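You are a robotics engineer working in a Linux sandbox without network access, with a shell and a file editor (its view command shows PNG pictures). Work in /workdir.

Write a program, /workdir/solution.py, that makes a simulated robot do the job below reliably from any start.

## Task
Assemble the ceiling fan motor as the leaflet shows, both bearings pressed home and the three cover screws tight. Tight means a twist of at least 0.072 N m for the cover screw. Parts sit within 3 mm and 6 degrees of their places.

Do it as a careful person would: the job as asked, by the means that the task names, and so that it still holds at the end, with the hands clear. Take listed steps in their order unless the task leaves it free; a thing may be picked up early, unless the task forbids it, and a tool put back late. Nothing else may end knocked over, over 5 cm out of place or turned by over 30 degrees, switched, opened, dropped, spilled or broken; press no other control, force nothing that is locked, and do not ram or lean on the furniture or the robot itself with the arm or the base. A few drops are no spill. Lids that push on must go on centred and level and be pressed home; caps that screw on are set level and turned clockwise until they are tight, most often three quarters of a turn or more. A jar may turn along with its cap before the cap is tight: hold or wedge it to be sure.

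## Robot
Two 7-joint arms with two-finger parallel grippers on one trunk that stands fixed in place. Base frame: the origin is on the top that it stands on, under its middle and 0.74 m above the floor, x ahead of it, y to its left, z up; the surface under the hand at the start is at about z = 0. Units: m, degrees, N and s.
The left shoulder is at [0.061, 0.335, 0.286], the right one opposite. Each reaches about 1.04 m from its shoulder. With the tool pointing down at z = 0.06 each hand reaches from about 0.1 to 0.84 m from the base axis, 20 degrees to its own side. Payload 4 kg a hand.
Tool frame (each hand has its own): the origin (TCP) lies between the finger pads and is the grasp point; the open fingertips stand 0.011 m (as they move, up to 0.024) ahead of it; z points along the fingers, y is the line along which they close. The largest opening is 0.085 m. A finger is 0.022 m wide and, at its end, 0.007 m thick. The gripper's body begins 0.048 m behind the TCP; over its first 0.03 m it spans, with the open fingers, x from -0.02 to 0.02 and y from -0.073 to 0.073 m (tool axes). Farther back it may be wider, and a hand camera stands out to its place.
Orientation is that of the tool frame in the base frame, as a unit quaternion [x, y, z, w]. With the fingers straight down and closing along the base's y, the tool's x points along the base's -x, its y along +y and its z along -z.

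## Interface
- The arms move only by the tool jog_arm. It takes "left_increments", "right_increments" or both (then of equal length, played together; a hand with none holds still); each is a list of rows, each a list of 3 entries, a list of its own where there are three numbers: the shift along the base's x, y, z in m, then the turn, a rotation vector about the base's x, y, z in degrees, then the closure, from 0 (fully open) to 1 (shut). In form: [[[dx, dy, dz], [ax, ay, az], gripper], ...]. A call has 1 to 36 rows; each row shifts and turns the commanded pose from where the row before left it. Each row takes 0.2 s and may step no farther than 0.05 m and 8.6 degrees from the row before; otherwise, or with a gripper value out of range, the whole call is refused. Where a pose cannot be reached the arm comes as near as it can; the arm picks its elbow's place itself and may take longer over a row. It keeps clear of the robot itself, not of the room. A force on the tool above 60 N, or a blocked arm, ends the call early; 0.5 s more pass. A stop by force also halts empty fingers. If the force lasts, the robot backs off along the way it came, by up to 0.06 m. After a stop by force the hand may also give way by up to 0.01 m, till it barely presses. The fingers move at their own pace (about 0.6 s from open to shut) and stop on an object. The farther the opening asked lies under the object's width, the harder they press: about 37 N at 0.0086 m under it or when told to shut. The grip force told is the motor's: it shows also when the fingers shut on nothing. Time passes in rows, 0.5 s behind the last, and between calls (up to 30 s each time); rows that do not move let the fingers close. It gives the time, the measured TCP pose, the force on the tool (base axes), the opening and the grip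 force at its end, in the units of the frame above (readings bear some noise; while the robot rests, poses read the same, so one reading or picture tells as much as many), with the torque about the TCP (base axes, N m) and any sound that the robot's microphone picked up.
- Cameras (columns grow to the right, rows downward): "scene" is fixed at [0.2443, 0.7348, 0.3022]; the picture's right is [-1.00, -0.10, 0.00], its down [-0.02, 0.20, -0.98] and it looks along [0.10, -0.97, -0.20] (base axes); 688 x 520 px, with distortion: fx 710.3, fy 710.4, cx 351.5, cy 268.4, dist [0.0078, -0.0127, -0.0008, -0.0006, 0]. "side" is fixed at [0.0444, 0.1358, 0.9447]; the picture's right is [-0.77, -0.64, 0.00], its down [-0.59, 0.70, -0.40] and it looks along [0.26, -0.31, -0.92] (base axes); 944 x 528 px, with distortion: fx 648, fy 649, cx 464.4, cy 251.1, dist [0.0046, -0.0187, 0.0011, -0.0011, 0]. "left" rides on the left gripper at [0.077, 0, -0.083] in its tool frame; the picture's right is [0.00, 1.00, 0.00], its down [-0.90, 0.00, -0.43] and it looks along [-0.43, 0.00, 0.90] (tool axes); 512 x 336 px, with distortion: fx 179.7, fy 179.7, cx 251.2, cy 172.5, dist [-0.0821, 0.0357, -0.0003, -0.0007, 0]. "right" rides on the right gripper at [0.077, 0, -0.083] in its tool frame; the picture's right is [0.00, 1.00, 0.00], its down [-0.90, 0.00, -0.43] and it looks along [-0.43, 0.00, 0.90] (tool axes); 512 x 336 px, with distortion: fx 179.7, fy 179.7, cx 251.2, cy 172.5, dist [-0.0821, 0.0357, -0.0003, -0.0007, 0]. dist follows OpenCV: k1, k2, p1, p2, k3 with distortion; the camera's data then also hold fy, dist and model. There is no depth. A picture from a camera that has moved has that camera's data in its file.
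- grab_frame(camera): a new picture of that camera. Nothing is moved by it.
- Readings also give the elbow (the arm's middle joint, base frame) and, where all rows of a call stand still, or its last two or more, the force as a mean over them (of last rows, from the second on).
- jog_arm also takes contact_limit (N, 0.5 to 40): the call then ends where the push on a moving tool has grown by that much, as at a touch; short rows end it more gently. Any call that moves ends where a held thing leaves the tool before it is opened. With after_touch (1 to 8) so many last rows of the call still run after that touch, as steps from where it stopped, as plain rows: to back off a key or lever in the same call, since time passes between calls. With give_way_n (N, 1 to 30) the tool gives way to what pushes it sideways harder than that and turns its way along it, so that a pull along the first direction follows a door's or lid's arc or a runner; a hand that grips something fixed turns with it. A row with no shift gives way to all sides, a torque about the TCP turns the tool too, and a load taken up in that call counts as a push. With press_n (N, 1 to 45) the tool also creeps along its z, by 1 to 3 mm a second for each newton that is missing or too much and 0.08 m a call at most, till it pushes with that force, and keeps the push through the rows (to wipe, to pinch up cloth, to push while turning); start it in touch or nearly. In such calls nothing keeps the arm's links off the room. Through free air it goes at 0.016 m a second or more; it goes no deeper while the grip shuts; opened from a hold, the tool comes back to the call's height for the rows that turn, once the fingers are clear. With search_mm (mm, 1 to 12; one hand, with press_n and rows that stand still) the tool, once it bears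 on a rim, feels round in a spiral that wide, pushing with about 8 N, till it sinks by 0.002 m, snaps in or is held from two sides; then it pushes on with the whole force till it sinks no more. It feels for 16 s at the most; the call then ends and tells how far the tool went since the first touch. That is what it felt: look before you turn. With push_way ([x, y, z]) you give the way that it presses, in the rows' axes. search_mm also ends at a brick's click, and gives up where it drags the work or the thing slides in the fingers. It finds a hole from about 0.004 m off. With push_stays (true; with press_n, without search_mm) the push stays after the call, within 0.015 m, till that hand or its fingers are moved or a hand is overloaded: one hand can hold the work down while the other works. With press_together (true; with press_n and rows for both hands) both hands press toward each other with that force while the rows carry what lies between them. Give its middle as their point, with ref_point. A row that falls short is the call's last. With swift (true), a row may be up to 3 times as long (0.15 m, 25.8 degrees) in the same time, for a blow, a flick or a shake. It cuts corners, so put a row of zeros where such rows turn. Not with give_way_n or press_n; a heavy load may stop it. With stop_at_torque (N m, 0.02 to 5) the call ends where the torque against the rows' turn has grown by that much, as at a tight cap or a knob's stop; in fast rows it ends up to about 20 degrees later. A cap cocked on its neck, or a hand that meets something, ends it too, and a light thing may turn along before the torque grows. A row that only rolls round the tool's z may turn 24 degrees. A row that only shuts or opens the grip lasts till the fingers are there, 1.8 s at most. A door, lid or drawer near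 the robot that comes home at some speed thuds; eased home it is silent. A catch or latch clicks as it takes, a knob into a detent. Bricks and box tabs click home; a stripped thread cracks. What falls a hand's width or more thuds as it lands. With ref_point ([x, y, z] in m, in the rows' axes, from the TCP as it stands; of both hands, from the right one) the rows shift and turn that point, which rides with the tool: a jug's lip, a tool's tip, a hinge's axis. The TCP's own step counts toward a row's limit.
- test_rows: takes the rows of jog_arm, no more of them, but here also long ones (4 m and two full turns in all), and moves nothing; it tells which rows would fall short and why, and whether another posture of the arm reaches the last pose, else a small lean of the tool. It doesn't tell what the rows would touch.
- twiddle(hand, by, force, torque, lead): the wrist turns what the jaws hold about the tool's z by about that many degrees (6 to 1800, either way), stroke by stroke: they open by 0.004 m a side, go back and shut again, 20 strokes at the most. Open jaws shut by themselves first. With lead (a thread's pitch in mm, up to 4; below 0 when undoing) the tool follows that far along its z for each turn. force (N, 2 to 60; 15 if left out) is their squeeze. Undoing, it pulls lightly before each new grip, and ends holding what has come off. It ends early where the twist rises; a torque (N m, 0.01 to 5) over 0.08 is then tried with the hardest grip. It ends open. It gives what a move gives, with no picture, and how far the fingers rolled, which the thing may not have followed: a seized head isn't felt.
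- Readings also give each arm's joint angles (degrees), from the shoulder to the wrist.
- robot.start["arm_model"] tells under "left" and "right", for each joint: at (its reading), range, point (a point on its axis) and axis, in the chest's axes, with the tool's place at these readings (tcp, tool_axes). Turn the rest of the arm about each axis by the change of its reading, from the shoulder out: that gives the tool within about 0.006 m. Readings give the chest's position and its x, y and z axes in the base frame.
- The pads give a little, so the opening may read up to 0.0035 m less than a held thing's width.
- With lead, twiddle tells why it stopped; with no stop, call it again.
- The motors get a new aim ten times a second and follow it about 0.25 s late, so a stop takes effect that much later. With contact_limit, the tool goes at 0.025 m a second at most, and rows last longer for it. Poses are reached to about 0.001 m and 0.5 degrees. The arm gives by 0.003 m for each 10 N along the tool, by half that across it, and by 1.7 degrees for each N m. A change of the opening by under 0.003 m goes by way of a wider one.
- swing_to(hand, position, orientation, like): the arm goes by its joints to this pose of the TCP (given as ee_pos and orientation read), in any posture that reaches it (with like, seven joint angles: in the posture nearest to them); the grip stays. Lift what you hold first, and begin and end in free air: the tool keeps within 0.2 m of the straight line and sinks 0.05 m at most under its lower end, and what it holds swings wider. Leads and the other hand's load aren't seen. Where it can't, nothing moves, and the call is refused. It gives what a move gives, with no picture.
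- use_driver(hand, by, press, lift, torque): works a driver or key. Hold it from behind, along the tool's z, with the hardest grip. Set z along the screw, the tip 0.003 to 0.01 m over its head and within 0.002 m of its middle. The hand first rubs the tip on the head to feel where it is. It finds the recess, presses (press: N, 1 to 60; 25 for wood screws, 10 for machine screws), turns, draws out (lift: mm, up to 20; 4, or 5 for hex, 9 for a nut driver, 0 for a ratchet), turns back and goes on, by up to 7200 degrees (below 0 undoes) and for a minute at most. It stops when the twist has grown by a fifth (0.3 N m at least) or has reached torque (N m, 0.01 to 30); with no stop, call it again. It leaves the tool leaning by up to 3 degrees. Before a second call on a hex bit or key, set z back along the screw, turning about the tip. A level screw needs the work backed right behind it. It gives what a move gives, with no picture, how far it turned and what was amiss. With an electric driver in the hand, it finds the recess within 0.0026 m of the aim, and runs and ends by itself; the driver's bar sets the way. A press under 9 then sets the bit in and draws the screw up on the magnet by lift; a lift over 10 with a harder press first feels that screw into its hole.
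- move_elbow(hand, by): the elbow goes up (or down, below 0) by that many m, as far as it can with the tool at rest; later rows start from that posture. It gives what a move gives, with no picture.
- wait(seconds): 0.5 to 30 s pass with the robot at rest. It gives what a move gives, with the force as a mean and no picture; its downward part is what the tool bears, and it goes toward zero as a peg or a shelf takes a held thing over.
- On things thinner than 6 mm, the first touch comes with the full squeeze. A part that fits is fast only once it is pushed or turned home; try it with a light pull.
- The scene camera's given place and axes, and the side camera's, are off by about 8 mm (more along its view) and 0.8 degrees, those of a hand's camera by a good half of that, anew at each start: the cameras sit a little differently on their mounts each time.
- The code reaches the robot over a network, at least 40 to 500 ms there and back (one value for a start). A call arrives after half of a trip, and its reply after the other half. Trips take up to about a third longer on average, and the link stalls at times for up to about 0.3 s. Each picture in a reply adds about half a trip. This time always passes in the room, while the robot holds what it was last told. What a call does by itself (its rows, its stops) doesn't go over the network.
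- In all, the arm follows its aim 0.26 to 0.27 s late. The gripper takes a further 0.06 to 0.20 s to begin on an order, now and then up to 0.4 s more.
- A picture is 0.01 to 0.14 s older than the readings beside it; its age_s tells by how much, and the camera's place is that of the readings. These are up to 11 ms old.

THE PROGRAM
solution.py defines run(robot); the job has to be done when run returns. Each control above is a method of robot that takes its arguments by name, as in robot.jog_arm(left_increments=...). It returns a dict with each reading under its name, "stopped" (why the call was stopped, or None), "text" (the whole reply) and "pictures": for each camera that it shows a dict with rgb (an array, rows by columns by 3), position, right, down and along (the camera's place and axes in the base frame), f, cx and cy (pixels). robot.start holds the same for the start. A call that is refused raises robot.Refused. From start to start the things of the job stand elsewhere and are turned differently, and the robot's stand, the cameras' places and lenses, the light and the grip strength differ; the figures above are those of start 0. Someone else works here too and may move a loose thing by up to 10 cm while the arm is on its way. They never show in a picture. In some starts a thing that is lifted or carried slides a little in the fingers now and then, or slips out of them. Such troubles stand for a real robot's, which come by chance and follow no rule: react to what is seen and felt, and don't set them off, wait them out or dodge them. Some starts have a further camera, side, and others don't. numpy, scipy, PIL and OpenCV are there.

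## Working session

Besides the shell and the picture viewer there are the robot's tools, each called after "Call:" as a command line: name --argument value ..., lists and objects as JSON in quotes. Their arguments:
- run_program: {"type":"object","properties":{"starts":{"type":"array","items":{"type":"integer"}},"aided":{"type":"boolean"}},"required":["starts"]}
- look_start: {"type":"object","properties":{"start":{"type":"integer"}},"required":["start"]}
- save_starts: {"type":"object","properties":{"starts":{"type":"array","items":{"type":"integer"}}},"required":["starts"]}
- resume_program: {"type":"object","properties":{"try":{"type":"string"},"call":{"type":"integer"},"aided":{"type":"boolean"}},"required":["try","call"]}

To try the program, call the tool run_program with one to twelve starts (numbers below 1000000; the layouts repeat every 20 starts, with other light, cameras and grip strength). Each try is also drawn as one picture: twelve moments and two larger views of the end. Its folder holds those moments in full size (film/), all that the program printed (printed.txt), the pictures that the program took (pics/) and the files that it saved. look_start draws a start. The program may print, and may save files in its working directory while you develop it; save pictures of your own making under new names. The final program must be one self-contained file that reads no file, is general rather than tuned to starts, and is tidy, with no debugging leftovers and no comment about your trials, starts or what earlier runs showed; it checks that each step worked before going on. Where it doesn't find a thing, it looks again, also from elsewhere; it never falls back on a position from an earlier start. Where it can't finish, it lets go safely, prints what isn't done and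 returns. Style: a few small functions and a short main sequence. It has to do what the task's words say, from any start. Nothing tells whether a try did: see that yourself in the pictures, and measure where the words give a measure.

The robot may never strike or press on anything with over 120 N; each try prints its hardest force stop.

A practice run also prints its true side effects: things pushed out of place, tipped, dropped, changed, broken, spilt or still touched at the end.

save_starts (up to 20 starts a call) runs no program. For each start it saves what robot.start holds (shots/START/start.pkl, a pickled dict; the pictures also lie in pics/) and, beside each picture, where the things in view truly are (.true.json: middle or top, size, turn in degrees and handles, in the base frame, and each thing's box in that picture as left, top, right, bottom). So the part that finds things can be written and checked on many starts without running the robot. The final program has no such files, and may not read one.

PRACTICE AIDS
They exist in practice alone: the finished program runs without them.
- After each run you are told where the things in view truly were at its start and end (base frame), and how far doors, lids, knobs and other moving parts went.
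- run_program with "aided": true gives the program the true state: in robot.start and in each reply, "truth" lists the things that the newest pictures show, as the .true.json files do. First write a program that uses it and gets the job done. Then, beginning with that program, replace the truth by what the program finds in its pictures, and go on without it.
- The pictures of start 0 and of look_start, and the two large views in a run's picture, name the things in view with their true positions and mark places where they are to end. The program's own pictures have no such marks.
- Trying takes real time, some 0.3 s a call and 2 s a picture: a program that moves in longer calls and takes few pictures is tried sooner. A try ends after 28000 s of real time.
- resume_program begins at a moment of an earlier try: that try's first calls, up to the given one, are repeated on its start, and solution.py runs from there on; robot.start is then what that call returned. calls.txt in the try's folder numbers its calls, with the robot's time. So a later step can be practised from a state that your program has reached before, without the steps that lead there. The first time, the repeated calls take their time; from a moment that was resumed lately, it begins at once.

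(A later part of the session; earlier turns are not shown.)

Call:
run_program --starts '[144,147,200,205,211,215,217,219]' --aided true

```text
start 144: the program ran to its end; ended at 660 s after 511 calls; force stops 1, the hardest at 81 N; side effects: none; picture: runs/044_start144/film.png
truly, at the start (base frame, m): rotor ring middle [0.263, -0.294, 0.009], turned -158.0 degrees; wound stator middle [0.473, -0.374, 0.056], turned -107.0 degrees; upper motor cover middle [0.369, 0.144, 0.021], turned -82.0 degrees; grey dust seal middle [0.102, -0.246, 0.005], turned 139.0 degrees; small black bearing middle [0.159, 0.043, 0.005], turned -87.0 degrees; large red bearing middle [0.229, -0.145, 0.006], turned -35.0 degrees; cover screw middle [0.505, -0.035, 0.041], turned -90.0 degrees; cover screw middle [0.505, -0.065, 0.041], turned -90.0 degrees; cover screw middle [0.505, -0.095, 0.041], turned -90.0 degrees; yellow screwdriver middle [0.505, -0.128, 0.083], turned -90.0 degrees; stator block middle [0.45, -0.29, 0.008], turned -90.0 degrees; lower motor cover middle [0.36, -0.08, 0.018], turned -90.0 degrees; ceiling fan motor leaflet middle [0.633, -0.068, 0.133], turned -90.0 degrees; yellow sleeve middle [0.32, 0.31, 0.03], turned -90.0 degrees; black sleeve middle [0.32, 0.35, 0.03], turned -90.0 degrees; red sleeve middle [0.32, 0.39, 0.03], turned -90.0 degrees
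truly, at the end (base frame, m): rotor ring middle [0.263, -0.294, 0.009], turned -158.0 degrees; wound stator middle [0.473, -0.374, 0.056], turned -107.0 degrees; upper motor cover middle [0.39, 0.155, 0.021], turned -68.0 degrees; grey dust seal middle [0.102, -0.246, 0.005], turned 139.0 degrees; small black bearing middle [0.36, -0.08, 0.013], turned -72.0 degrees; large red bearing middle [0.229, -0.145, 0.006], turned -35.0 degrees; cover screw middle [0.505, -0.035, 0.041], turned -90.0 degrees; cover screw middle [0.505, -0.065, 0.041], turned -90.0 degrees; cover screw middle [0.505, -0.095, 0.041], turned -90.0 degrees; lower motor cover middle [0.36, -0.08, 0.018], turned -92.0 degrees; yellow screwdriver middle [0.508, -0.131, 0.082], turned -87.0 degrees; stator block middle [0.45, -0.29, 0.008], turned -90.0 degrees; ceiling fan motor leaflet middle [0.633, -0.068, 0.133], turned -90.0 degrees; yellow sleeve middle [0.32, 0.31, 0.03], turned -90.0 degrees; large stator middle [0.36, 0.57, 0.061], turned -90.0 degrees; black sleeve middle [0.32, 0.35, 0.03], turned -90.0 degrees
[press the black bearing home] Trouble: the small black bearing does not take hold
[press the black bearing home] Trouble: the small black bearing did not come up
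[press the black bearing home] Trouble: the small black bearing does not take hold
[press the black bearing home] Trouble: the fingers met something beside the small black bearing
[press the black bearing home] Trouble: the small black bearing has slid in the fingers
639 small black bearing True [([0.36, -0.08, 0.013], 0)]
fast comes out: False
660 lower True [([0.36, -0.08, 0.018], 0)]

start 147: the program ran to its end; ended at 234 s after 256 calls; force stops 0; side effects: none; picture: runs/044_start147/film.png
truly, at the start (base frame, m): rotor ring middle [0.172, -0.599, 0.009], turned -20.0 degrees; wound stator middle [0.437, -0.606, 0.061], turned -104.0 degrees; upper motor cover middle [0.363, -0.123, 0.021], turned -84.0 degrees; grey dust seal middle [0.178, -0.37, 0.005], turned -19.0 degrees; small black bearing middle [0.191, -0.255, 0.005], turned 157.0 degrees; large red bearing middle [0.181, -0.124, 0.006], turned 11.0 degrees; cover screw middle [0.505, -0.335, 0.041], turned -90.0 degrees; cover screw middle [0.505, -0.365, 0.041], turned -90.0 degrees; cover screw middle [0.505, -0.395, 0.041], turned -90.0 degrees; yellow screwdriver middle [0.505, -0.428, 0.083], turned -90.0 degrees; stator block middle [0.437, -0.606, 0.008], turned -104.0 degrees; lower motor cover middle [0.36, -0.38, 0.018], turned -90.0 degrees; shielded bearing middle [0.44, 0.1, 0.005], turned -90.0 degrees; yellow sleeve middle [0.32, 0.01, 0.03], turned -90.0 degrees; black sleeve middle [0.32, 0.05, 0.03], turned -90.0 degrees; ceiling fan motor leaflet middle [0.637, -0.38, 0.133], turned -90.0 degrees
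truly, at the end (base frame, m): rotor ring middle [0.172, -0.599, 0.009], turned -20.0 degrees; wound stator middle [0.437, -0.606, 0.061], turned -104.0 degrees; upper motor cover middle [0.363, -0.123, 0.021], turned -84.0 degrees; grey dust seal middle [0.178, -0.37, 0.005], turned -19.0 degrees; small black bearing middle [0.191, -0.255, 0.005], turned 157.0 degrees; large red bearing middle [0.181, -0.124, 0.006], turned 11.0 degrees; cover screw middle [0.505, -0.335, 0.041], turned -90.0 degrees; cover screw middle [0.505, -0.365, 0.041], turned -90.0 degrees; cover screw middle [0.505, -0.395, 0.041], turned -90.0 degrees; lower motor cover middle [0.361, -0.379, 0.018], turned -90.0 degrees; yellow screwdriver middle [0.505, -0.428, 0.083], turned -90.0 degrees; stator block middle [0.437, -0.606, 0.008], turned -104.0 degrees; ceiling fan motor leaflet middle [0.637, -0.38, 0.133], turned -90.0 degrees; yellow sleeve middle [0.32, 0.01, 0.03], turned -90.0 degrees; black sleeve middle [0.32, 0.05, 0.03], turned -90.0 degrees
[press the black bearing home] Trouble: there is no room to turn the small black bearing over
[press the black bearing home] Trouble: there is no room to turn the small black bearing over
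[press the black bearing home] Trouble: there is no room to turn the small black bearing over
[press the black bearing home] Trouble: there is no room to turn the small black bearing over
[press the black bearing home] Trouble: there is no room to turn the small black bearing over
[press the black bearing home] Trouble: there is no room to turn the small black bearing over
[press the black bearing home] Trouble: there is no room to turn the small black bearing over
[press the black bearing home] Trouble: there is no room to turn the small black bearing over
218 small black bearing False [([0.191, -0.255, 0.005], 0)]
ay('fast comes out:', comes_out(c, part, c.centre)); c.look(); state('lower', LOWER)
                           ~~~~~~~~~^^^^^^^^^^^^^^^^^^^
  File "solution.py", line 1561, in spy
    try: r = f(*a, **k)
             ~^^^^^^^^^
  File "solution.py", line 967, in comes_out
    close_on(cell, part, goal, hand)
    ~~~~~~~~^^^^^^^^^^^^^^^^^^^^^^^^
  File "solution.py", line 1561, in spy
    try: r = f(*a, **k)
             ~^^^^^^^^^
  File "solution.py", line 840, in close_on
    raise Trouble(f'the fingers missed the {part.name}')
<run_path>.Trouble: the fingers missed the small black bearing

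start 200: the program ran to its end; ended at 551 s after 389 calls; force stops 0; side effects: none; picture: runs/044_start200/film.png
truly, at the start (base frame, m): rotor ring middle [0.251, -0.306, 0.009], turned 102.0 degrees; wound stator middle [0.43, -0.264, 0.061], turned -81.0 degrees; upper motor cover middle [0.415, 0.145, 0.021], turned -70.0 degrees; grey dust seal middle [0.231, -0.133, 0.005], turned 180.0 degrees; small black bearing middle [0.201, 0.006, 0.005], turned 68.0 degrees; large red bearing middle [0.187, 0.086, 0.006], turned 75.0 degrees; cover screw middle [0.505, -0.035, 0.041], turned -90.0 degrees; cover screw middle [0.505, -0.065, 0.041], turned -90.0 degrees; cover screw middle [0.505, -0.095, 0.041], turned -90.0 degrees; yellow screwdriver middle [0.505, -0.128, 0.083], turned -90.0 degrees; ceiling fan motor leaflet middle [0.637, -0.08, 0.133], turned -90.0 degrees; lower motor cover middle [0.36, -0.08, 0.018], turned -90.0 degrees; yellow sleeve middle [0.32, 0.31, 0.03], turned -90.0 degrees; stator block middle [0.43, -0.264, 0.008], turned -81.0 degrees; black sleeve middle [0.32, 0.35, 0.03], turned -90.0 degrees; red sleeve middle [0.32, 0.39, 0.03], turned -90.0 degrees
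truly, at the end (base frame, m): rotor ring middle [0.251, -0.306, 0.009], turned 102.0 degrees; wound stator middle [0.43, -0.264, 0.061], turned -81.0 degrees; upper motor cover middle [0.415, 0.145, 0.021], turned -70.0 degrees; grey dust seal middle [0.231, -0.133, 0.005], turned 180.0 degrees; small black bearing middle [0.361, -0.079, 0.013], turned -108.0 degrees; large red bearing middle [0.187, 0.086, 0.006], turned 75.0 degrees; cover screw middle [0.505, -0.035, 0.041], turned -90.0 degrees; cover screw middle [0.505, -0.065, 0.041], turned -90.0 degrees; cover screw middle [0.505, -0.095, 0.041], turned -90.0 degrees; lower motor cover middle [0.361, -0.079, 0.018], turned -90.0 degrees; yellow screwdriver middle [0.505, -0.128, 0.083], turned -90.0 degrees; stator block middle [0.43, -0.264, 0.008], turned -81.0 degrees; ceiling fan motor leaflet middle [0.637, -0.08, 0.133], turned -90.0 degrees; yellow sleeve middle [0.32, 0.31, 0.03], turned -90.0 degrees; large stator middle [0.36, 0.57, 0.061], turned -90.0 degrees; black sleeve middle [0.32, 0.35, 0.03], turned -90.0 degrees
[press the black bearing home] Trouble: the fingers missed the small black bearing
[press the black bearing home] Trouble: the fingers missed the small black bearing
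[press the black bearing home] Trouble: the small black bearing did not come up
[press the black bearing home] Trouble: the small black bearing does not take hold
530 small black bearing True [([0.36, -0.08, 0.013], 0)]
fast comes out: False
551 lower True [([0.361, -0.079, 0.018], 0)]

start 205: the program ran to its end; ended at 485 s after 386 calls; force stops 0; side effects: fm stator is still touched; picture: runs/044_start205/film.png
truly, at the start (base frame, m): rotor ring middle [0.218, -0.261, 0.009], turned -85.0 degrees; wound stator middle [0.445, -0.372, 0.056], turned 68.0 degrees; upper motor cover middle [0.287, 0.138, 0.021], turned 106.0 degrees; grey dust seal middle [0.435, -0.21, 0.005], turned -154.0 degrees; small black bearing middle [0.125, -0.057, 0.005], turned 20.0 degrees; large red bearing middle [0.212, -0.011, 0.006], turned 86.0 degrees; cover screw middle [0.505, -0.035, 0.041], turned -90.0 degrees; cover screw middle [0.505, -0.065, 0.041], turned -90.0 degrees; cover screw middle [0.505, -0.095, 0.041], turned -90.0 degrees; yellow screwdriver middle [0.505, -0.128, 0.083], turned -90.0 degrees; ceiling fan motor leaflet middle [0.637, -0.08, 0.133], turned -90.0 degrees; stator block middle [0.454, -0.292, 0.008], turned -94.0 degrees; lower motor cover middle [0.36, -0.08, 0.018], turned -90.0 degrees; yellow sleeve middle [0.32, 0.31, 0.03], turned -90.0 degrees
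truly, at the end (base frame, m): rotor ring middle [0.218, -0.261, 0.009], turned -85.0 degrees; wound stator middle [0.359, -0.08, 0.066], turned 44.0 degrees; upper motor cover middle [0.287, 0.138, 0.021], turned 106.0 degrees; grey dust seal middle [0.435, -0.21, 0.005], turned -154.0 degrees; small black bearing middle [0.359, -0.08, 0.013], turned 51.0 degrees; large red bearing middle [0.212, -0.011, 0.006], turned 86.0 degrees; cover screw middle [0.505, -0.035, 0.041], turned -90.0 degrees; cover screw middle [0.505, -0.065, 0.041], turned -90.0 degrees; cover screw middle [0.505, -0.095, 0.041], turned -90.0 degrees; lower motor cover middle [0.359, -0.08, 0.018], turned -90.0 degrees; yellow screwdriver middle [0.505, -0.128, 0.083], turned -90.0 degrees; stator block middle [0.454, -0.292, 0.008], turned -94.0 degrees; ceiling fan motor leaflet middle [0.637, -0.08, 0.133], turned -90.0 degrees; yellow sleeve middle [0.32, 0.31, 0.03], turned -90.0 degrees; large stator middle [0.36, 0.57, 0.061], turned -90.0 degrees; black sleeve middle [0.32, 0.35, 0.03], turned -90.0 degrees
fast black comes out: False
[press the red bearing home] Trouble: there is no room to turn the large red bearing over
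[press the red bearing home] Trouble: there is no room to turn the large red bearing over
[press the red bearing home] Trouble: there is no room to turn the large red bearing over
[press the red bearing home] Trouble: there is no room to turn the large red bearing over
[press the red bearing home] Trouble: there is no room to turn the large red bearing over
[press the red bearing home] Trouble: there is no room to turn the large red bearing over
[press the red bearing home] Trouble: there is no room to turn the large red bearing over
[press the red bearing home] Trouble: there is no room to turn the large red bearing over
466 large red bearing False [([0.212, -0.011, 0.006], 0)]
 say('fast comes out:', comes_out(c, part, c.centre)); c.look(); state('lower', LOWER)
                           ~~~~~~~~~^^^^^^^^^^^^^^^^^^^
  File "solution.py", line 1561, in spy
    try: r = f(*a, **k)
             ~^^^^^^^^^
  File "solution.py", line 967, in comes_out
    close_on(cell, part, goal, hand)
    ~~~~~~~~^^^^^^^^^^^^^^^^^^^^^^^^
  File "solution.py", line 1561, in spy
    try: r = f(*a, **k)
             ~^^^^^^^^^
  File "solution.py", line 840, in close_on
    raise Trouble(f'the fingers missed the {part.name}')
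<run_path>.Trouble: the fingers missed the large red bearing

start 211: the program ran to its end; ended at 482 s after 306 calls; force stops 0; side effects: fm large is still touched; picture: runs/044_start211/film.png
truly, at the start (base frame, m): rotor ring middle [0.292, -0.305, 0.009], turned 112.0 degrees; wound stator middle [0.456, -0.262, 0.061], turned -92.0 degrees; upper motor cover middle [0.412, 0.154, 0.021], turned -76.0 degrees; grey dust seal middle [0.113, -0.046, 0.005], turned 50.0 degrees; small black bearing middle [0.226, -0.124, 0.005], turned 115.0 degrees; large red bearing middle [0.222, 0.155, 0.006], turned 47.0 degrees; cover screw middle [0.505, -0.035, 0.041], turned -90.0 degrees; cover screw middle [0.505, -0.065, 0.041], turned -90.0 degrees; cover screw middle [0.505, -0.095, 0.041], turned -90.0 degrees; yellow screwdriver middle [0.505, -0.128, 0.083], turned -90.0 degrees; stator block middle [0.456, -0.262, 0.008], turned -92.0 degrees; lower motor cover middle [0.36, -0.08, 0.018], turned -90.0 degrees; ceiling fan motor leaflet middle [0.637, -0.08, 0.133], turned -90.0 degrees; yellow sleeve middle [0.32, 0.31, 0.03], turned -90.0 degrees; black sleeve middle [0.32, 0.35, 0.03], turned -90.0 degrees; red sleeve middle [0.32, 0.39, 0.03], turned -90.0 degrees
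truly, at the end (base frame, m): rotor ring middle [0.292, -0.305, 0.009], turned 112.0 degrees; wound stator middle [0.36, -0.079, 0.066], turned -62.0 degrees; upper motor cover middle [0.412, 0.154, 0.021], turned -76.0 degrees; grey dust seal middle [0.113, -0.046, 0.005], turned 50.0 degrees; small black bearing middle [0.36, -0.079, 0.013], turned 145.0 degrees; large red bearing middle [0.36, -0.079, 0.065], turned -139.0 degrees; cover screw middle [0.505, -0.035, 0.041], turned -90.0 degrees; cover screw middle [0.505, -0.065, 0.041], turned -90.0 degrees; cover screw middle [0.505, -0.095, 0.041], turned -90.0 degrees; lower motor cover middle [0.36, -0.079, 0.018], turned -90.0 degrees; yellow screwdriver middle [0.505, -0.128, 0.083], turned -90.0 degrees; stator block middle [0.455, -0.262, 0.008], turned -92.0 degrees; ceiling fan motor leaflet middle [0.637, -0.08, 0.133], turned -90.0 degrees; yellow sleeve middle [0.32, 0.31, 0.03], turned -90.0 degrees; large stator middle [0.36, 0.57, 0.061], turned -90.0 degrees; black sleeve middle [0.32, 0.35, 0.03], turned -90.0 degrees
fast black comes out: False
457 large red bearing True [([0.36, -0.079, 0.059], 180)]
fast comes out: True
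481 lower True [([0.36, -0.079, 0.018], 0)]

start 215: the program ran to its end; ended at 790 s after 565 calls; force stops 0; side effects: fm stator is still touched; picture: runs/044_start215/film.png
truly, at the start (base frame, m): rotor ring middle [0.235, -0.284, 0.009], turned -172.0 degrees; wound stator middle [0.443, -0.253, 0.056], turned 64.0 degrees; upper motor cover middle [0.424, 0.14, 0.021], turned 80.0 degrees; grey dust seal middle [0.236, -0.144, 0.005], turned -82.0 degrees; small black bearing middle [0.16, -0.044, 0.005], turned -39.0 degrees; large red bearing middle [0.256, 0.087, 0.006], turned -117.0 degrees; cover screw middle [0.505, -0.035, 0.041], turned -90.0 degrees; cover screw middle [0.505, -0.065, 0.041], turned -90.0 degrees; cover screw middle [0.505, -0.095, 0.041], turned -90.0 degrees; yellow screwdriver middle [0.505, -0.128, 0.083], turned -90.0 degrees; stator block middle [0.467, -0.32, 0.008], turned -92.0 degrees; yellow sleeve middle [0.32, 0.31, 0.03], turned -90.0 degrees; lower motor cover middle [0.36, -0.08, 0.018], turned -90.0 degrees; ceiling fan motor leaflet middle [0.638, -0.086, 0.133], turned -92.0 degrees; black sleeve middle [0.32, 0.35, 0.03], turned -90.0 degrees; red sleeve middle [0.32, 0.39, 0.03], turned -90.0 degrees
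truly, at the end (base frame, m): rotor ring middle [0.235, -0.284, 0.009], turned -172.0 degrees; wound stator middle [0.361, -0.079, 0.066], turned 120.0 degrees; upper motor cover middle [0.472, 0.079, 0.021], turned 115.0 degrees; grey dust seal middle [0.236, -0.144, 0.005], turned -82.0 degrees; small black bearing middle [0.361, -0.079, 0.013], turned -23.0 degrees; large red bearing middle [0.26, 0.097, 0.006], turned -115.0 degrees; cover screw middle [0.505, -0.035, 0.041], turned -90.0 degrees; cover screw middle [0.505, -0.065, 0.041], turned -90.0 degrees; cover screw middle [0.505, -0.095, 0.041], turned -90.0 degrees; lower motor cover middle [0.361, -0.079, 0.018], turned -90.0 degrees; yellow screwdriver middle [0.505, -0.128, 0.083], turned -90.0 degrees; stator block middle [0.467, -0.32, 0.008], turned -92.0 degrees; ceiling fan motor leaflet middle [0.649, -0.09, 0.133], turned -91.0 degrees; yellow sleeve middle [0.32, 0.31, 0.03], turned -90.0 degrees; large stator middle [0.36, 0.57, 0.061], turned -90.0 degrees; black sleeve middle [0.32, 0.35, 0.03], turned -90.0 degrees
fast black comes out: False
[fit the stator] Trouble: the stator does not go in
[press the red bearing home] Trouble: the fingers met something beside the large red bearing
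[press the red bearing home] Trouble: the fingers met something beside the large red bearing
[press the red bearing home] Trouble: the fingers met something beside the large red bearing
[press the red bearing home] Trouble: the fingers met something beside the large red bearing
[press the red bearing home] Trouble: the fingers met something beside the large red bearing
[press the red bearing home] Trouble: the fingers met something beside the large red bearing
[press the red bearing home] Trouble: the fingers met something beside the large red bearing
[press the red bearing home] Trouble: the fingers missed the large red bearing
772 large red bearing False [([0.26, 0.097, 0.006], 0)]
 say('fast comes out:', comes_out(c, part, c.centre)); c.look(); state('lower', LOWER)
                           ~~~~~~~~~^^^^^^^^^^^^^^^^^^^
  File "solution.py", line 1561, in spy
    try: r = f(*a, **k)
             ~^^^^^^^^^
  File "solution.py", line 967, in comes_out
    close_on(cell, part, goal, hand)
    ~~~~~~~~^^^^^^^^^^^^^^^^^^^^^^^^
  File "solution.py", line 1561, in spy
    try: r = f(*a, **k)
             ~^^^^^^^^^
  File "solution.py", line 840, in close_on
    raise Trouble(f'the fingers missed the {part.name}')
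<run_path>.Trouble: the fingers missed the large red bearing

start 217: the program ran to its end; ended at 1676 s after 1597 calls; force stops 0; side effects: fm small is still touched; picture: runs/044_start217/film.png
truly, at the start (base frame, m): rotor ring middle [0.456, -0.559, 0.009], turned -146.0 degrees; wound stator middle [0.717, -0.463, 0.058], turned 25.0 degrees; upper motor cover middle [0.374, -0.116, 0.021], turned -48.0 degrees; grey dust seal middle [0.407, -0.397, 0.005], turned 32.0 degrees; small black bearing middle [0.291, -0.273, 0.005], turned -140.0 degrees; large red bearing middle [0.309, -0.37, 0.006], turned -138.0 degrees; cover screw middle [0.594, -0.162, 0.041], turned -45.0 degrees; cover screw middle [0.615, -0.184, 0.041], turned -45.0 degrees; cover screw middle [0.636, -0.205, 0.041], turned -45.0 degrees; yellow sleeve middle [0.219, -0.049, 0.03], turned -45.0 degrees; black sleeve middle [0.191, -0.021, 0.03], turned -45.0 degrees; red sleeve middle [0.163, 0.007, 0.03], turned -45.0 degrees; sleeve rack middle [0.177, -0.007, 0.014], turned -45.0 degrees; shielded bearing middle [0.24, 0.099, 0.005], turned -45.0 degrees; blue sleeve middle [0.134, 0.035, 0.03], turned -45.0 degrees; yellow screwdriver middle [0.66, -0.228, 0.083], turned -45.0 degrees
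truly, at the end (base frame, m): rotor ring middle [0.456, -0.559, 0.009], turned -146.0 degrees; wound stator middle [0.717, -0.463, 0.058], turned 25.0 degrees; upper motor cover middle [0.374, -0.116, 0.021], turned -48.0 degrees; grey dust seal middle [0.407, -0.397, 0.005], turned 32.0 degrees; small black bearing middle [0.524, -0.297, 0.016], turned -145.0 degrees; large red bearing middle [0.309, -0.37, 0.006], turned -138.0 degrees; cover screw middle [0.594, -0.162, 0.041], turned -45.0 degrees; cover screw middle [0.615, -0.184, 0.041], turned -45.0 degrees; cover screw middle [0.636, -0.205, 0.041], turned -45.0 degrees; lower motor cover middle [0.524, -0.297, 0.018], turned -45.0 degrees; yellow screwdriver middle [0.66, -0.228, 0.083], turned -45.0 degrees; stator block middle [0.737, -0.375, 0.008], turned -46.0 degrees; ceiling fan motor leaflet middle [0.719, -0.101, 0.133], turned -45.0 degrees; stator leaflet middle [0.257, 0.356, 0.133], turned -45.0 degrees; yellow sleeve middle [0.219, -0.049, 0.03], turned -45.0 degrees; black sleeve middle [0.191, -0.021, 0.03], turned -45.0 degrees
[press the black bearing home] Trouble: the small black bearing does not take hold
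[press the black bearing home] Trouble: the small black bearing is not to be seen
[press the black bearing home] Trouble: the small black bearing is not to be seen
[press the black bearing home] Trouble: the small black bearing is not to be seen
[press the black bearing home] Trouble: the small black bearing is not to be seen
[press the black bearing home] Trouble: the small black bearing is not to be seen
[press the black bearing home] Trouble: the small black bearing is not to be seen
[press the black bearing home] Trouble: the small black bearing is not to be seen
1655 small black bearing False [([0.524, -0.297, 0.013], 180)]
fast comes out: True
1675 lower False [([0.524, -0.297, 0.018], 0)]

start 219: the program ran to its end; ended at 264 s after 148 calls; force stops 0; side effects: none; picture: runs/044_start219/film.png
truly, at the start (base frame, m): rotor ring middle [0.186, -0.22, 0.009], turned -89.0 degrees; wound stator middle [0.427, -0.358, 0.056], turned -18.0 degrees; upper motor cover middle [0.424, 0.181, 0.021], turned -90.0 degrees; grey dust seal middle [0.294, 0.043, 0.005], turned -101.0 degrees; small black bearing middle [0.237, -0.116, 0.005], turned 12.0 degrees; large red bearing middle [0.21, 0.115, 0.006], turned 38.0 degrees; cover screw middle [0.505, -0.035, 0.041], turned -90.0 degrees; cover screw middle [0.505, -0.065, 0.041], turned -90.0 degrees; cover screw middle [0.505, -0.095, 0.041], turned -90.0 degrees; yellow screwdriver middle [0.505, -0.128, 0.083], turned -90.0 degrees; stator block middle [0.475, -0.291, 0.008], turned -89.0 degrees; yellow sleeve middle [0.32, 0.31, 0.03], turned -90.0 degrees; lower motor cover middle [0.36, -0.08, 0.018], turned -90.0 degrees; black sleeve middle [0.32, 0.35, 0.03], turned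 -90.0 degrees; ceiling fan motor leaflet middle [0.637, -0.073, 0.133], turned -89.0 degrees; red sleeve middle [0.32, 0.39, 0.03], turned -90.0 degrees
truly, at the end (base frame, m): rotor ring middle [0.186, -0.22, 0.009], turned -89.0 degrees; wound stator middle [0.427, -0.358, 0.056], turned -18.0 degrees; upper motor cover middle [0.424, 0.181, 0.021], turned -90.0 degrees; grey dust seal middle [0.294, 0.043, 0.005], turned -101.0 degrees; small black bearing middle [0.237, -0.116, 0.005], turned 12.0 degrees; large red bearing middle [0.21, 0.115, 0.006], turned 38.0 degrees; cover screw middle [0.505, -0.035, 0.041], turned -90.0 degrees; cover screw middle [0.505, -0.065, 0.041], turned -90.0 degrees; cover screw middle [0.505, -0.095, 0.041], turned -90.0 degrees; lower motor cover middle [0.36, -0.079, 0.018], turned -90.0 degrees; yellow screwdriver middle [0.505, -0.128, 0.083], turned -90.0 degrees; stator block middle [0.475, -0.291, 0.008], turned -89.0 degrees; ceiling fan motor leaflet middle [0.637, -0.073, 0.133], turned -89.0 degrees; yellow sleeve middle [0.32, 0.31, 0.03], turned -90.0 degrees; large stator middle [0.36, 0.57, 0.061], turned -90.0 degrees; black sleeve middle [0.32, 0.35, 0.03], turned -90.0 degrees
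[press the black bearing home] Trouble: there is no room to turn the small black bearing over
[press the black bearing home] Trouble: there is no room to turn the small black bearing over
[press the black bearing home] Trouble: there is no room to turn the small black bearing over
[press the black bearing home] Trouble: there is no room to turn the small black bearing over
[press the black bearing home] Trouble: there is no room to turn the small black bearing over
[press the black bearing home] Trouble: there is no room to turn the small black bearing over
[press the black bearing home] Trouble: there is no room to turn the small black bearing over
[press the black bearing home] Trouble: there is no room to turn the small black bearing over
241 small black bearing False [([0.237, -0.116, 0.005], 0)]
ay('fast comes out:', comes_out(c, part, c.centre)); c.look(); state('lower', LOWER)
                           ~~~~~~~~~^^^^^^^^^^^^^^^^^^^
  File "solution.py", line 1561, in spy
    try: r = f(*a, **k)
             ~^^^^^^^^^
  File "solution.py", line 967, in comes_out
    close_on(cell, part, goal, hand)
    ~~~~~~~~^^^^^^^^^^^^^^^^^^^^^^^^
  File "solution.py", line 1561, in spy
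    try: r = f(*a, **k)
             ~^^^^^^^^^
  File "solution.py", line 840, in close_on
    raise Trouble(f'the fingers missed the {part.name}')
<run_path>.Trouble: the fingers missed the small black bearing
```

```bash
cd /workdir; cat lg.sh; ls runs/044_start217; for s in 211; do grep -n -i "snap\|pop" runs/044_start$s/log.txt | cut -c1-260 | head; done; echo 217; grep -n "comes_out\|turn_over\|set_down\|free_hand\|room_to" runs/044_start217/log.txt | cut -c1-200 | head -12; echo 144; grep -n -i "force on\|81" runs/044_start144/log.txt | grep -i stop | cut -c1-300 | head -5
```

```text
#!/bin/bash
# lg.sh run start from to [n]
grep -v "^ *[0-9.]* aim\|TROUBLE in\|text: t\|fit_circles \['\(view_motor\|screws_near\|stator_pose\|measure\)" runs/$1_start$2/log.txt | sed -n "/$3/,/$4/p" | sed 's/_logged.*//; s/ {}$//; s/move\/sink\/sink contac=/sink /' | cut -c1-${6:-190} | head -${5:-60}
calls.txt
film
film.png
log.txt
p001_overview_survey_logged_work.pkl
p002_overview_survey_logged_work.pkl
p003_overview_survey_logged_work.pkl
p004_overview_survey_logged_work.pkl
p005_overview_survey_logged_work.pkl
p006_calibrate_survey_logged.pkl
p007_calibrate_survey_logged.pkl
p008_calibrate_survey_logged.pkl
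p009_calibrate_survey_logged.pkl
p010_calibrate_survey_logged.pkl
p011_calibrate_survey_logged.pkl
p012_note_small_part_survey_logged.pkl
p013_note_small_part_survey_logged.pkl
p014_note_small_part_survey_logged.pkl
p015_inspect_find_turn_over.pkl
p016_inspect_find_place.pkl
p017_pick_place_fit_bearing_fit_black_bearing.pkl
p018_look_in_hand_pick_place_fit_bearing.pkl
p019_inspect_find_turn_over.pkl
p020_places_to_try_find_turn_over.pkl
p021_inspect_find_turn_over.pkl
p022_inspect_find_turn_over.pkl
p023_inspect_find_turn_over.pkl
p024_places_to_try_find_turn_over.pkl
p025_inspect_find_turn_over.pkl
p026_inspect_find_turn_over.pkl
p027_inspect_find_turn_over.pkl
p028_places_to_try_find_turn_over.pkl
p029_inspect_find_turn_over.pkl
p030_inspect_find_turn_over.pkl
p031_inspect_find_turn_over.pkl
p032_places_to_try_find_turn_over.pkl
p033_inspect_find_turn_over.pkl
p034_inspect_find_turn_over.pkl
p035_inspect_find_turn_over.pkl
p036_places_to_try_find_turn_over.pkl
p037_inspect_find_turn_over.pkl
p038_inspect_find_turn_over.pkl
p039_inspect_find_turn_over.pkl
p040_places_to_try_find_turn_over.pkl
p041_inspect_find_turn_over.pkl
p042_inspect_find_turn_over.pkl
p043_inspect_find_turn_over.pkl
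p044_places_to_try_find_turn_over.pkl
p045_inspect_find_turn_over.pkl
p046_inspect_find_turn_over.pkl
p047_inspect_find_turn_over.pkl
p048_places_to_try_find_turn_over.pkl
p049_inspect_find_turn_over.pkl
p050_inspect_find_turn_over.pkl
p051_inspect_find_turn_over.pkl
p052_places_to_try_find_turn_over.pkl
p053_inspect_find_turn_over.pkl
p054_inspect_find_turn_over.pkl
p055_inspect_find_turn_over.pkl
p056_places_to_try_find_turn_over.pkl
p057_inspect_find_turn_over.pkl
p058_inspect_find_turn_over.pkl
p059_inspect_find_turn_over.pkl
p060_places_to_try_find_turn_over.pkl
p061_inspect_find_turn_over.pkl
p062_inspect_find_turn_over.pkl
p063_inspect_find_turn_over.pkl
p064_places_to_try_find_turn_over.pkl
p065_inspect_find_turn_over.pkl
p066_inspect_find_turn_over.pkl
p067_inspect_find_turn_over.pkl
p068_inspect_find_turn_over.pkl
p069_places_to_try_find_turn_over.pkl
p070_inspect_find_turn_over.pkl
p071_inspect_find_turn_over.pkl
p072_inspect_find_turn_over.pkl
p073_places_to_try_find_turn_over.pkl
p074_inspect_find_turn_over.pkl
p075_inspect_find_turn_over.pkl
p076_inspect_find_turn_over.pkl
p077_places_to_try_find_turn_over.pkl
p078_inspect_find_turn_over.pkl
p079_inspect_find_turn_over.pkl
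p080_inspect_find_turn_over.pkl
p081_places_to_try_find_turn_over.pkl
p082_inspect_find_turn_over.pkl
p083_inspect_find_turn_over.pkl
p084_inspect_find_turn_over.pkl
p085_places_to_try_find_turn_over.pkl
p086_inspect_find_turn_over.pkl
p087_inspect_find_turn_over.pkl
p088_inspect_find_turn_over.pkl
p089_places_to_try_find_turn_over.pkl
p090_inspect_find_turn_over.pkl
p091_inspect_find_turn_over.pkl
p092_inspect_find_turn_over.pkl
p093_places_to_try_find_turn_over.pkl
p094_inspect_find_turn_over.pkl
p095_inspect_find_turn_over.pkl
p096_inspect_find_turn_over.pkl
p097_places_to_try_find_turn_over.pkl
p098_inspect_find_turn_over.pkl
p099_inspect_find_turn_over.pkl
p100_inspect_find_turn_over.pkl
p101_places_to_try_find_turn_over.pkl
p102_inspect_find_turn_over.pkl
p103_inspect_find_turn_over.pkl
p104_inspect_find_turn_over.pkl
p105_places_to_try_find_turn_over.pkl
p106_inspect_find_turn_over.pkl
p107_inspect_find_turn_over.pkl
p108_inspect_find_turn_over.pkl
p109_places_to_try_find_turn_over.pkl
p110_inspect_find_turn_over.pkl
p111_inspect_find_turn_over.pkl
p112_inspect_find_turn_over.pkl
p113_places_to_try_find_turn_over.pkl
p114_inspect_find_turn_over.pkl
p115_inspect_find_turn_over.pkl
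p116_inspect_find_turn_over.pkl
p117_inspect_find_turn_over.pkl
p118_places_to_try_find_turn_over.pkl
p119_inspect_find_turn_over.pkl
p120_inspect_find_turn_over.pkl
p121_inspect_find_turn_over.pkl
p122_places_to_try_find_turn_over.pkl
p123_inspect_find_turn_over.pkl
p124_inspect_find_turn_over.pkl
p125_inspect_find_turn_over.pkl
p126_places_to_try_find_turn_over.pkl
p127_inspect_find_turn_over.pkl
p128_inspect_find_turn_over.pkl
p129_inspect_find_turn_over.pkl
p130_places_to_try_find_turn_over.pkl
p131_inspect_find_turn_over.pkl
p132_inspect_find_turn_over.pkl
p133_inspect_find_turn_over.pkl
p134_places_to_try_find_turn_over.pkl
p135_inspect_find_turn_over.pkl
p136_inspect_find_turn_over.pkl
p137_inspect_find_turn_over.pkl
p138_places_to_try_find_turn_over.pkl
p139_inspect_find_turn_over.pkl
p140_inspect_find_turn_over.pkl
p141_inspect_find_turn_over.pkl
p142_places_to_try_find_turn_over.pkl
p143_inspect_find_turn_over.pkl
p144_inspect_find_turn_over.pkl
p145_inspect_find_turn_over.pkl
p146_places_to_try_find_turn_over.pkl
p147_inspect_find_turn_over.pkl
p148_inspect_find_turn_over.pkl
p149_inspect_find_turn_over.pkl
p150_places_to_try_find_turn_over.pkl
p151_inspect_find_turn_over.pkl
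p152_inspect_find_turn_over.pkl
p153_inspect_find_turn_over.pkl
p154_places_to_try_find_turn_over.pkl
p155_inspect_find_turn_over.pkl
p156_inspect_find_turn_over.pkl
p157_inspect_find_turn_over.pkl
p158_places_to_try_find_turn_over.pkl
p159_inspect_find_turn_over.pkl
p160_inspect_find_turn_over.pkl
p161_inspect_find_turn_over.pkl
p162_places_to_try_find_turn_over.pkl
p163_inspect_find_turn_over.pkl
p164_inspect_find_turn_over.pkl
p165_inspect_find_turn_over.pkl
p166_inspect_find_turn_over.pkl
p167_places_to_try_find_turn_over.pkl
p168_inspect_find_turn_over.pkl
p169_inspect_find_turn_over.pkl
p170_inspect_find_turn_over.pkl
p171_places_to_try_find_turn_over.pkl
p172_inspect_find_turn_over.pkl
p173_inspect_find_turn_over.pkl
p174_inspect_find_turn_over.pkl
p175_places_to_try_find_turn_over.pkl
p176_inspect_find_turn_over.pkl
p177_inspect_find_turn_over.pkl
p178_inspect_find_turn_over.pkl
p179_places_to_try_find_turn_over.pkl
p180_inspect_find_turn_over.pkl
p181_inspect_find_turn_over.pkl
p182_inspect_find_turn_over.pkl
p183_places_to_try_find_turn_over.pkl
p184_inspect_find_turn_over.pkl
p185_inspect_find_turn_over.pkl
p186_inspect_find_turn_over.pkl
p187_places_to_try_find_turn_over.pkl
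p188_inspect_find_turn_over.pkl
p189_inspect_find_turn_over.pkl
p190_inspect_find_turn_over.pkl
p191_places_to_try_find_turn_over.pkl
p192_inspect_find_turn_over.pkl
p193_inspect_find_turn_over.pkl
p194_inspect_find_turn_over.pkl
p195_places_to_try_find_turn_over.pkl
p196_inspect_find_turn_over.pkl
p197_inspect_find_turn_over.pkl
p198_inspect_find_turn_over.pkl
p199_places_to_try_find_turn_over.pkl
p200_inspect_find_turn_over.pkl
p201_inspect_find_turn_over.pkl
p202_inspect_find_turn_over.pkl
p203_places_to_try_find_turn_over.pkl
p204_inspect_find_turn_over.pkl
p205_inspect_find_turn_over.pkl
p206_inspect_find_turn_over.pkl
p207_places_to_try_find_turn_over.pkl
p208_inspect_find_turn_over.pkl
p209_inspect_find_turn_over.pkl
p210_inspect_find_turn_over.pkl
p211_places_to_try_find_turn_over.pkl
p212_inspect_find_turn_over.pkl
p213_inspect_find_turn_over.pkl
p214_inspect_find_turn_over.pkl
p215_inspect_find_turn_over.pkl
p216_places_to_try_find_turn_over.pkl
p217_inspect_find_turn_over.pkl
p218_inspect_find_turn_over.pkl
p219_inspect_find_turn_over.pkl
p220_places_to_try_find_turn_over.pkl
p221_inspect_find_turn_over.pkl
p222_inspect_find_turn_over.pkl
p223_inspect_find_turn_over.pkl
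p224_places_to_try_find_turn_over.pkl
p225_inspect_find_turn_over.pkl
p226_inspect_find_turn_over.pkl
p227_inspect_find_turn_over.pkl
p228_places_to_try_find_turn_over.pkl
p229_inspect_find_turn_over.pkl
p230_inspect_find_turn_over.pkl
p231_inspect_find_turn_over.pkl
p232_places_to_try_find_turn_over.pkl
p233_inspect_find_turn_over.pkl
p234_inspect_find_turn_over.pkl
p235_inspect_find_turn_over.pkl
p236_places_to_try_find_turn_over.pkl
p237_inspect_find_turn_over.pkl
p238_inspect_find_turn_over.pkl
p239_inspect_find_turn_over.pkl
p240_places_to_try_find_turn_over.pkl
p241_inspect_find_turn_over.pkl
p242_inspect_find_turn_over.pkl
p243_inspect_find_turn_over.pkl
p244_places_to_try_find_turn_over.pkl
p245_inspect_find_turn_over.pkl
p246_inspect_find_turn_over.pkl
p247_inspect_find_turn_over.pkl
p248_places_to_try_find_turn_over.pkl
p249_inspect_find_turn_over.pkl
p250_inspect_find_turn_over.pkl
p251_inspect_find_turn_over.pkl
p252_places_to_try_find_turn_over.pkl
p253_inspect_find_turn_over.pkl
p254_inspect_find_turn_over.pkl
p255_inspect_find_turn_over.pkl
p256_places_to_try_find_turn_over.pkl
p257_inspect_find_turn_over.pkl
p258_inspect_find_turn_over.pkl
p259_inspect_find_turn_over.pkl
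p260_places_to_try_find_turn_over.pkl
p261_inspect_find_turn_over.pkl
p262_inspect_find_turn_over.pkl
p263_inspect_find_turn_over.pkl
p264_inspect_find_turn_over.pkl
p265_places_to_try_find_turn_over.pkl
p266_inspect_find_turn_over.pkl
p267_inspect_find_turn_over.pkl
p268_inspect_find_turn_over.pkl
p269_places_to_try_find_turn_over.pkl
p270_inspect_find_turn_over.pkl
p271_inspect_find_turn_over.pkl
p272_inspect_find_turn_over.pkl
p273_places_to_try_find_turn_over.pkl
p274_inspect_find_turn_over.pkl
p275_inspect_find_turn_over.pkl
p276_inspect_find_turn_over.pkl
p277_places_to_try_find_turn_over.pkl
p278_inspect_find_turn_over.pkl
p279_inspect_find_turn_over.pkl
p280_inspect_find_turn_over.pkl
p281_places_to_try_find_turn_over.pkl
p282_inspect_find_turn_over.pkl
p283_inspect_find_turn_over.pkl
p284_inspect_find_turn_over.pkl
p285_places_to_try_find_turn_over.pkl
p286_inspect_find_turn_over.pkl
p287_inspect_find_turn_over.pkl
p288_inspect_find_turn_over.pkl
p289_places_to_try_find_turn_over.pkl
p290_inspect_find_turn_over.pkl
p291_inspect_find_turn_over.pkl
p292_inspect_find_turn_over.pkl
p293_places_to_try_find_turn_over.pkl
p294_inspect_find_turn_over.pkl
p295_inspect_find_turn_over.pkl
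p296_inspect_find_turn_over.pkl
p297_places_to_try_find_turn_over.pkl
p298_inspect_find_turn_over.pkl
p299_inspect_find_turn_over.pkl
p300_inspect_find_turn_over.pkl
p301_places_to_try_find_turn_over.pkl
p302_inspect_find_turn_over.pkl
p303_inspect_find_turn_over.pkl
p304_inspect_find_turn_over.pkl
p305_places_to_try_find_turn_over.pkl
p306_inspect_find_turn_over.pkl
p307_inspect_find_turn_over.pkl
p308_inspect_find_turn_over.pkl
p309_places_to_try_find_turn_over.pkl
p310_inspect_find_turn_over.pkl
p311_inspect_find_turn_over.pkl
p312_inspect_find_turn_over.pkl
p313_inspect_find_turn_over.pkl
p314_places_to_try_find_turn_over.pkl
p315_inspect_find_turn_over.pkl
p316_inspect_find_turn_over.pkl
p317_inspect_find_turn_over.pkl
p318_places_to_try_find_turn_over.pkl
p319_inspect_find_turn_over.pkl
p320_inspect_find_turn_over.pkl
p321_inspect_find_turn_over.pkl
p322_places_to_try_find_turn_over.pkl
p323_inspect_find_turn_over.pkl
p324_inspect_find_turn_over.pkl
p325_inspect_find_turn_over.pkl
p326_places_to_try_find_turn_over.pkl
p327_inspect_find_turn_over.pkl
p328_inspect_find_turn_over.pkl
p329_inspect_find_turn_over.pkl
p330_places_to_try_find_turn_over.pkl
p331_inspect_find_turn_over.pkl
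p332_inspect_find_turn_over.pkl
p333_inspect_find_turn_over.pkl
p334_places_to_try_find_turn_over.pkl
p335_inspect_find_turn_over.pkl
p336_inspect_find_turn_over.pkl
p337_inspect_find_turn_over.pkl
p338_places_to_try_find_turn_over.pkl
p339_inspect_find_turn_over.pkl
p340_inspect_find_turn_over.pkl
p341_inspect_find_turn_over.pkl
p342_places_to_try_find_turn_over.pkl
p343_inspect_find_turn_over.pkl
p344_inspect_find_turn_over.pkl
p345_inspect_find_turn_over.pkl
p346_places_to_try_find_turn_over.pkl
p347_inspect_find_turn_over.pkl
p348_inspect_find_turn_over.pkl
p349_inspect_find_turn_over.pkl
p350_places_to_try_find_turn_over.pkl
p351_inspect_find_turn_over.pkl
p352_inspect_find_turn_over.pkl
p353_inspect_find_turn_over.pkl
p354_places_to_try_find_turn_over.pkl
p355_inspect_find_turn_over.pkl
p356_inspect_find_turn_over.pkl
p357_inspect_find_turn_over.pkl
p358_places_to_try_find_turn_over.pkl
p359_inspect_find_turn_over.pkl
p360_inspect_find_turn_over.pkl
p361_inspect_find_turn_over.pkl
p362_run.pkl
p363_run.pkl
pics
printed.txt
solution.py
state00.pk
state01.pk
44: 166.8 #106 move/sink/sink contac=3 [0.36, -0.08, 0.0435] F [0.3, -0.5, -0.7] T [0.01, -0.03, 0.02] w 0.0156 row 8: touch {'heard': 'snap'}
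47: 172.8 ===== press the black bearing home True snap call 108 real 204
135: 451.6 #285 rest/press/press_home press_=25 [0.3603, -0.0785, 0.0885] F [-3.8, -4.4, 24.6] T [-0.17, 0.16, 0.0] w 0.0217  {'heard': 'pop'}
136: 453.7 #286 move/rise/press  [0.3588, -0.079, 0.1523] F [0.7, 0.2, 0.1] T [0.02, 0.02, 0.02] w 0.0219  {'heard': 'snap'}
138: 456.1 ===== press the red bearing home True snap call 286 real 565
217
22:  87.3 #58 p015_inspect_find_turn_over
25:  87.3 room_to_swing [-142, 184, 0] dist 0.24 roll 104
34: 150.3 turn_over small black bearing
56: 205.8 room_to_swing [-162, 162, 0] dist 0.23 roll 96
60: 223.4 comes_out True F [-0.1, -0.5, 0.0]
64: 229.5 set_down small black bearing
65: 242.5 #174 p019_inspect_find_turn_over
66: 246.3 #178 p020_places_to_try_find_turn_over
67: 250.9 #182 p021_inspect_find_turn_over
68: 255.6 #186 p022_inspect_find_turn_over
70: 258.9 #190 p023_inspect_find_turn_over
71: 262.3 #194 p024_places_to_try_find_turn_over
144
143: 477.9 #360 free_hand/work/work positi=[0.4575, -0.3348, 0.36] orient=[1.0, 0.0, 0.0, 6.123233995736766e-17] like=[0, 10, 0, 90, 0, 80, 0] [0.4447, -0.0646, 0.0932] F [-5.0, 4.9, 1.4] T [-0.3, -0.27, -0.03] w 0.0524 stopped: the force on the tool passed its limit at 81 N (the readings are from a
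151: 509.0 #389 move/sink/sink contac=3 [0.1782, 0.0901, 0.0271] F [0.2, 0.0, 0.6] T [0.0, -0.02, -0.02] w 0.0322 row 16: touch {'stops so far': '1, the hardest at 81 N'}
155: 530.0 #405 move/sink/sink contac=3 [0.1865, 0.086, 0.0275] F [-0.7, -0.5, 1.4] T [-0.01, -0.02, -0.02] w 0.0319 row 22: touch {'stops so far': '1, the hardest at 81 N'}
186: 617.4 #474 move/sink/sink contac=3.5 [0.3609, -0.0793, 0.0423] F [-0.5, -0.7, 0.4] T [0.01, 0.02, -0.02] w 0.0315 row 6: touch {'stops so far': '1, the hardest at 81 N'}
191: 632.7 #487 move/sink/sink contac=3 [0.3602, -0.0795, 0.0429] F [0.1, 0.4, -0.9] T [0.01, 0.02, 0.01] w 0.0157 row 10: touch {'heard': 'snap', 'stops so far': '1, the hardest at 81 N'}
```

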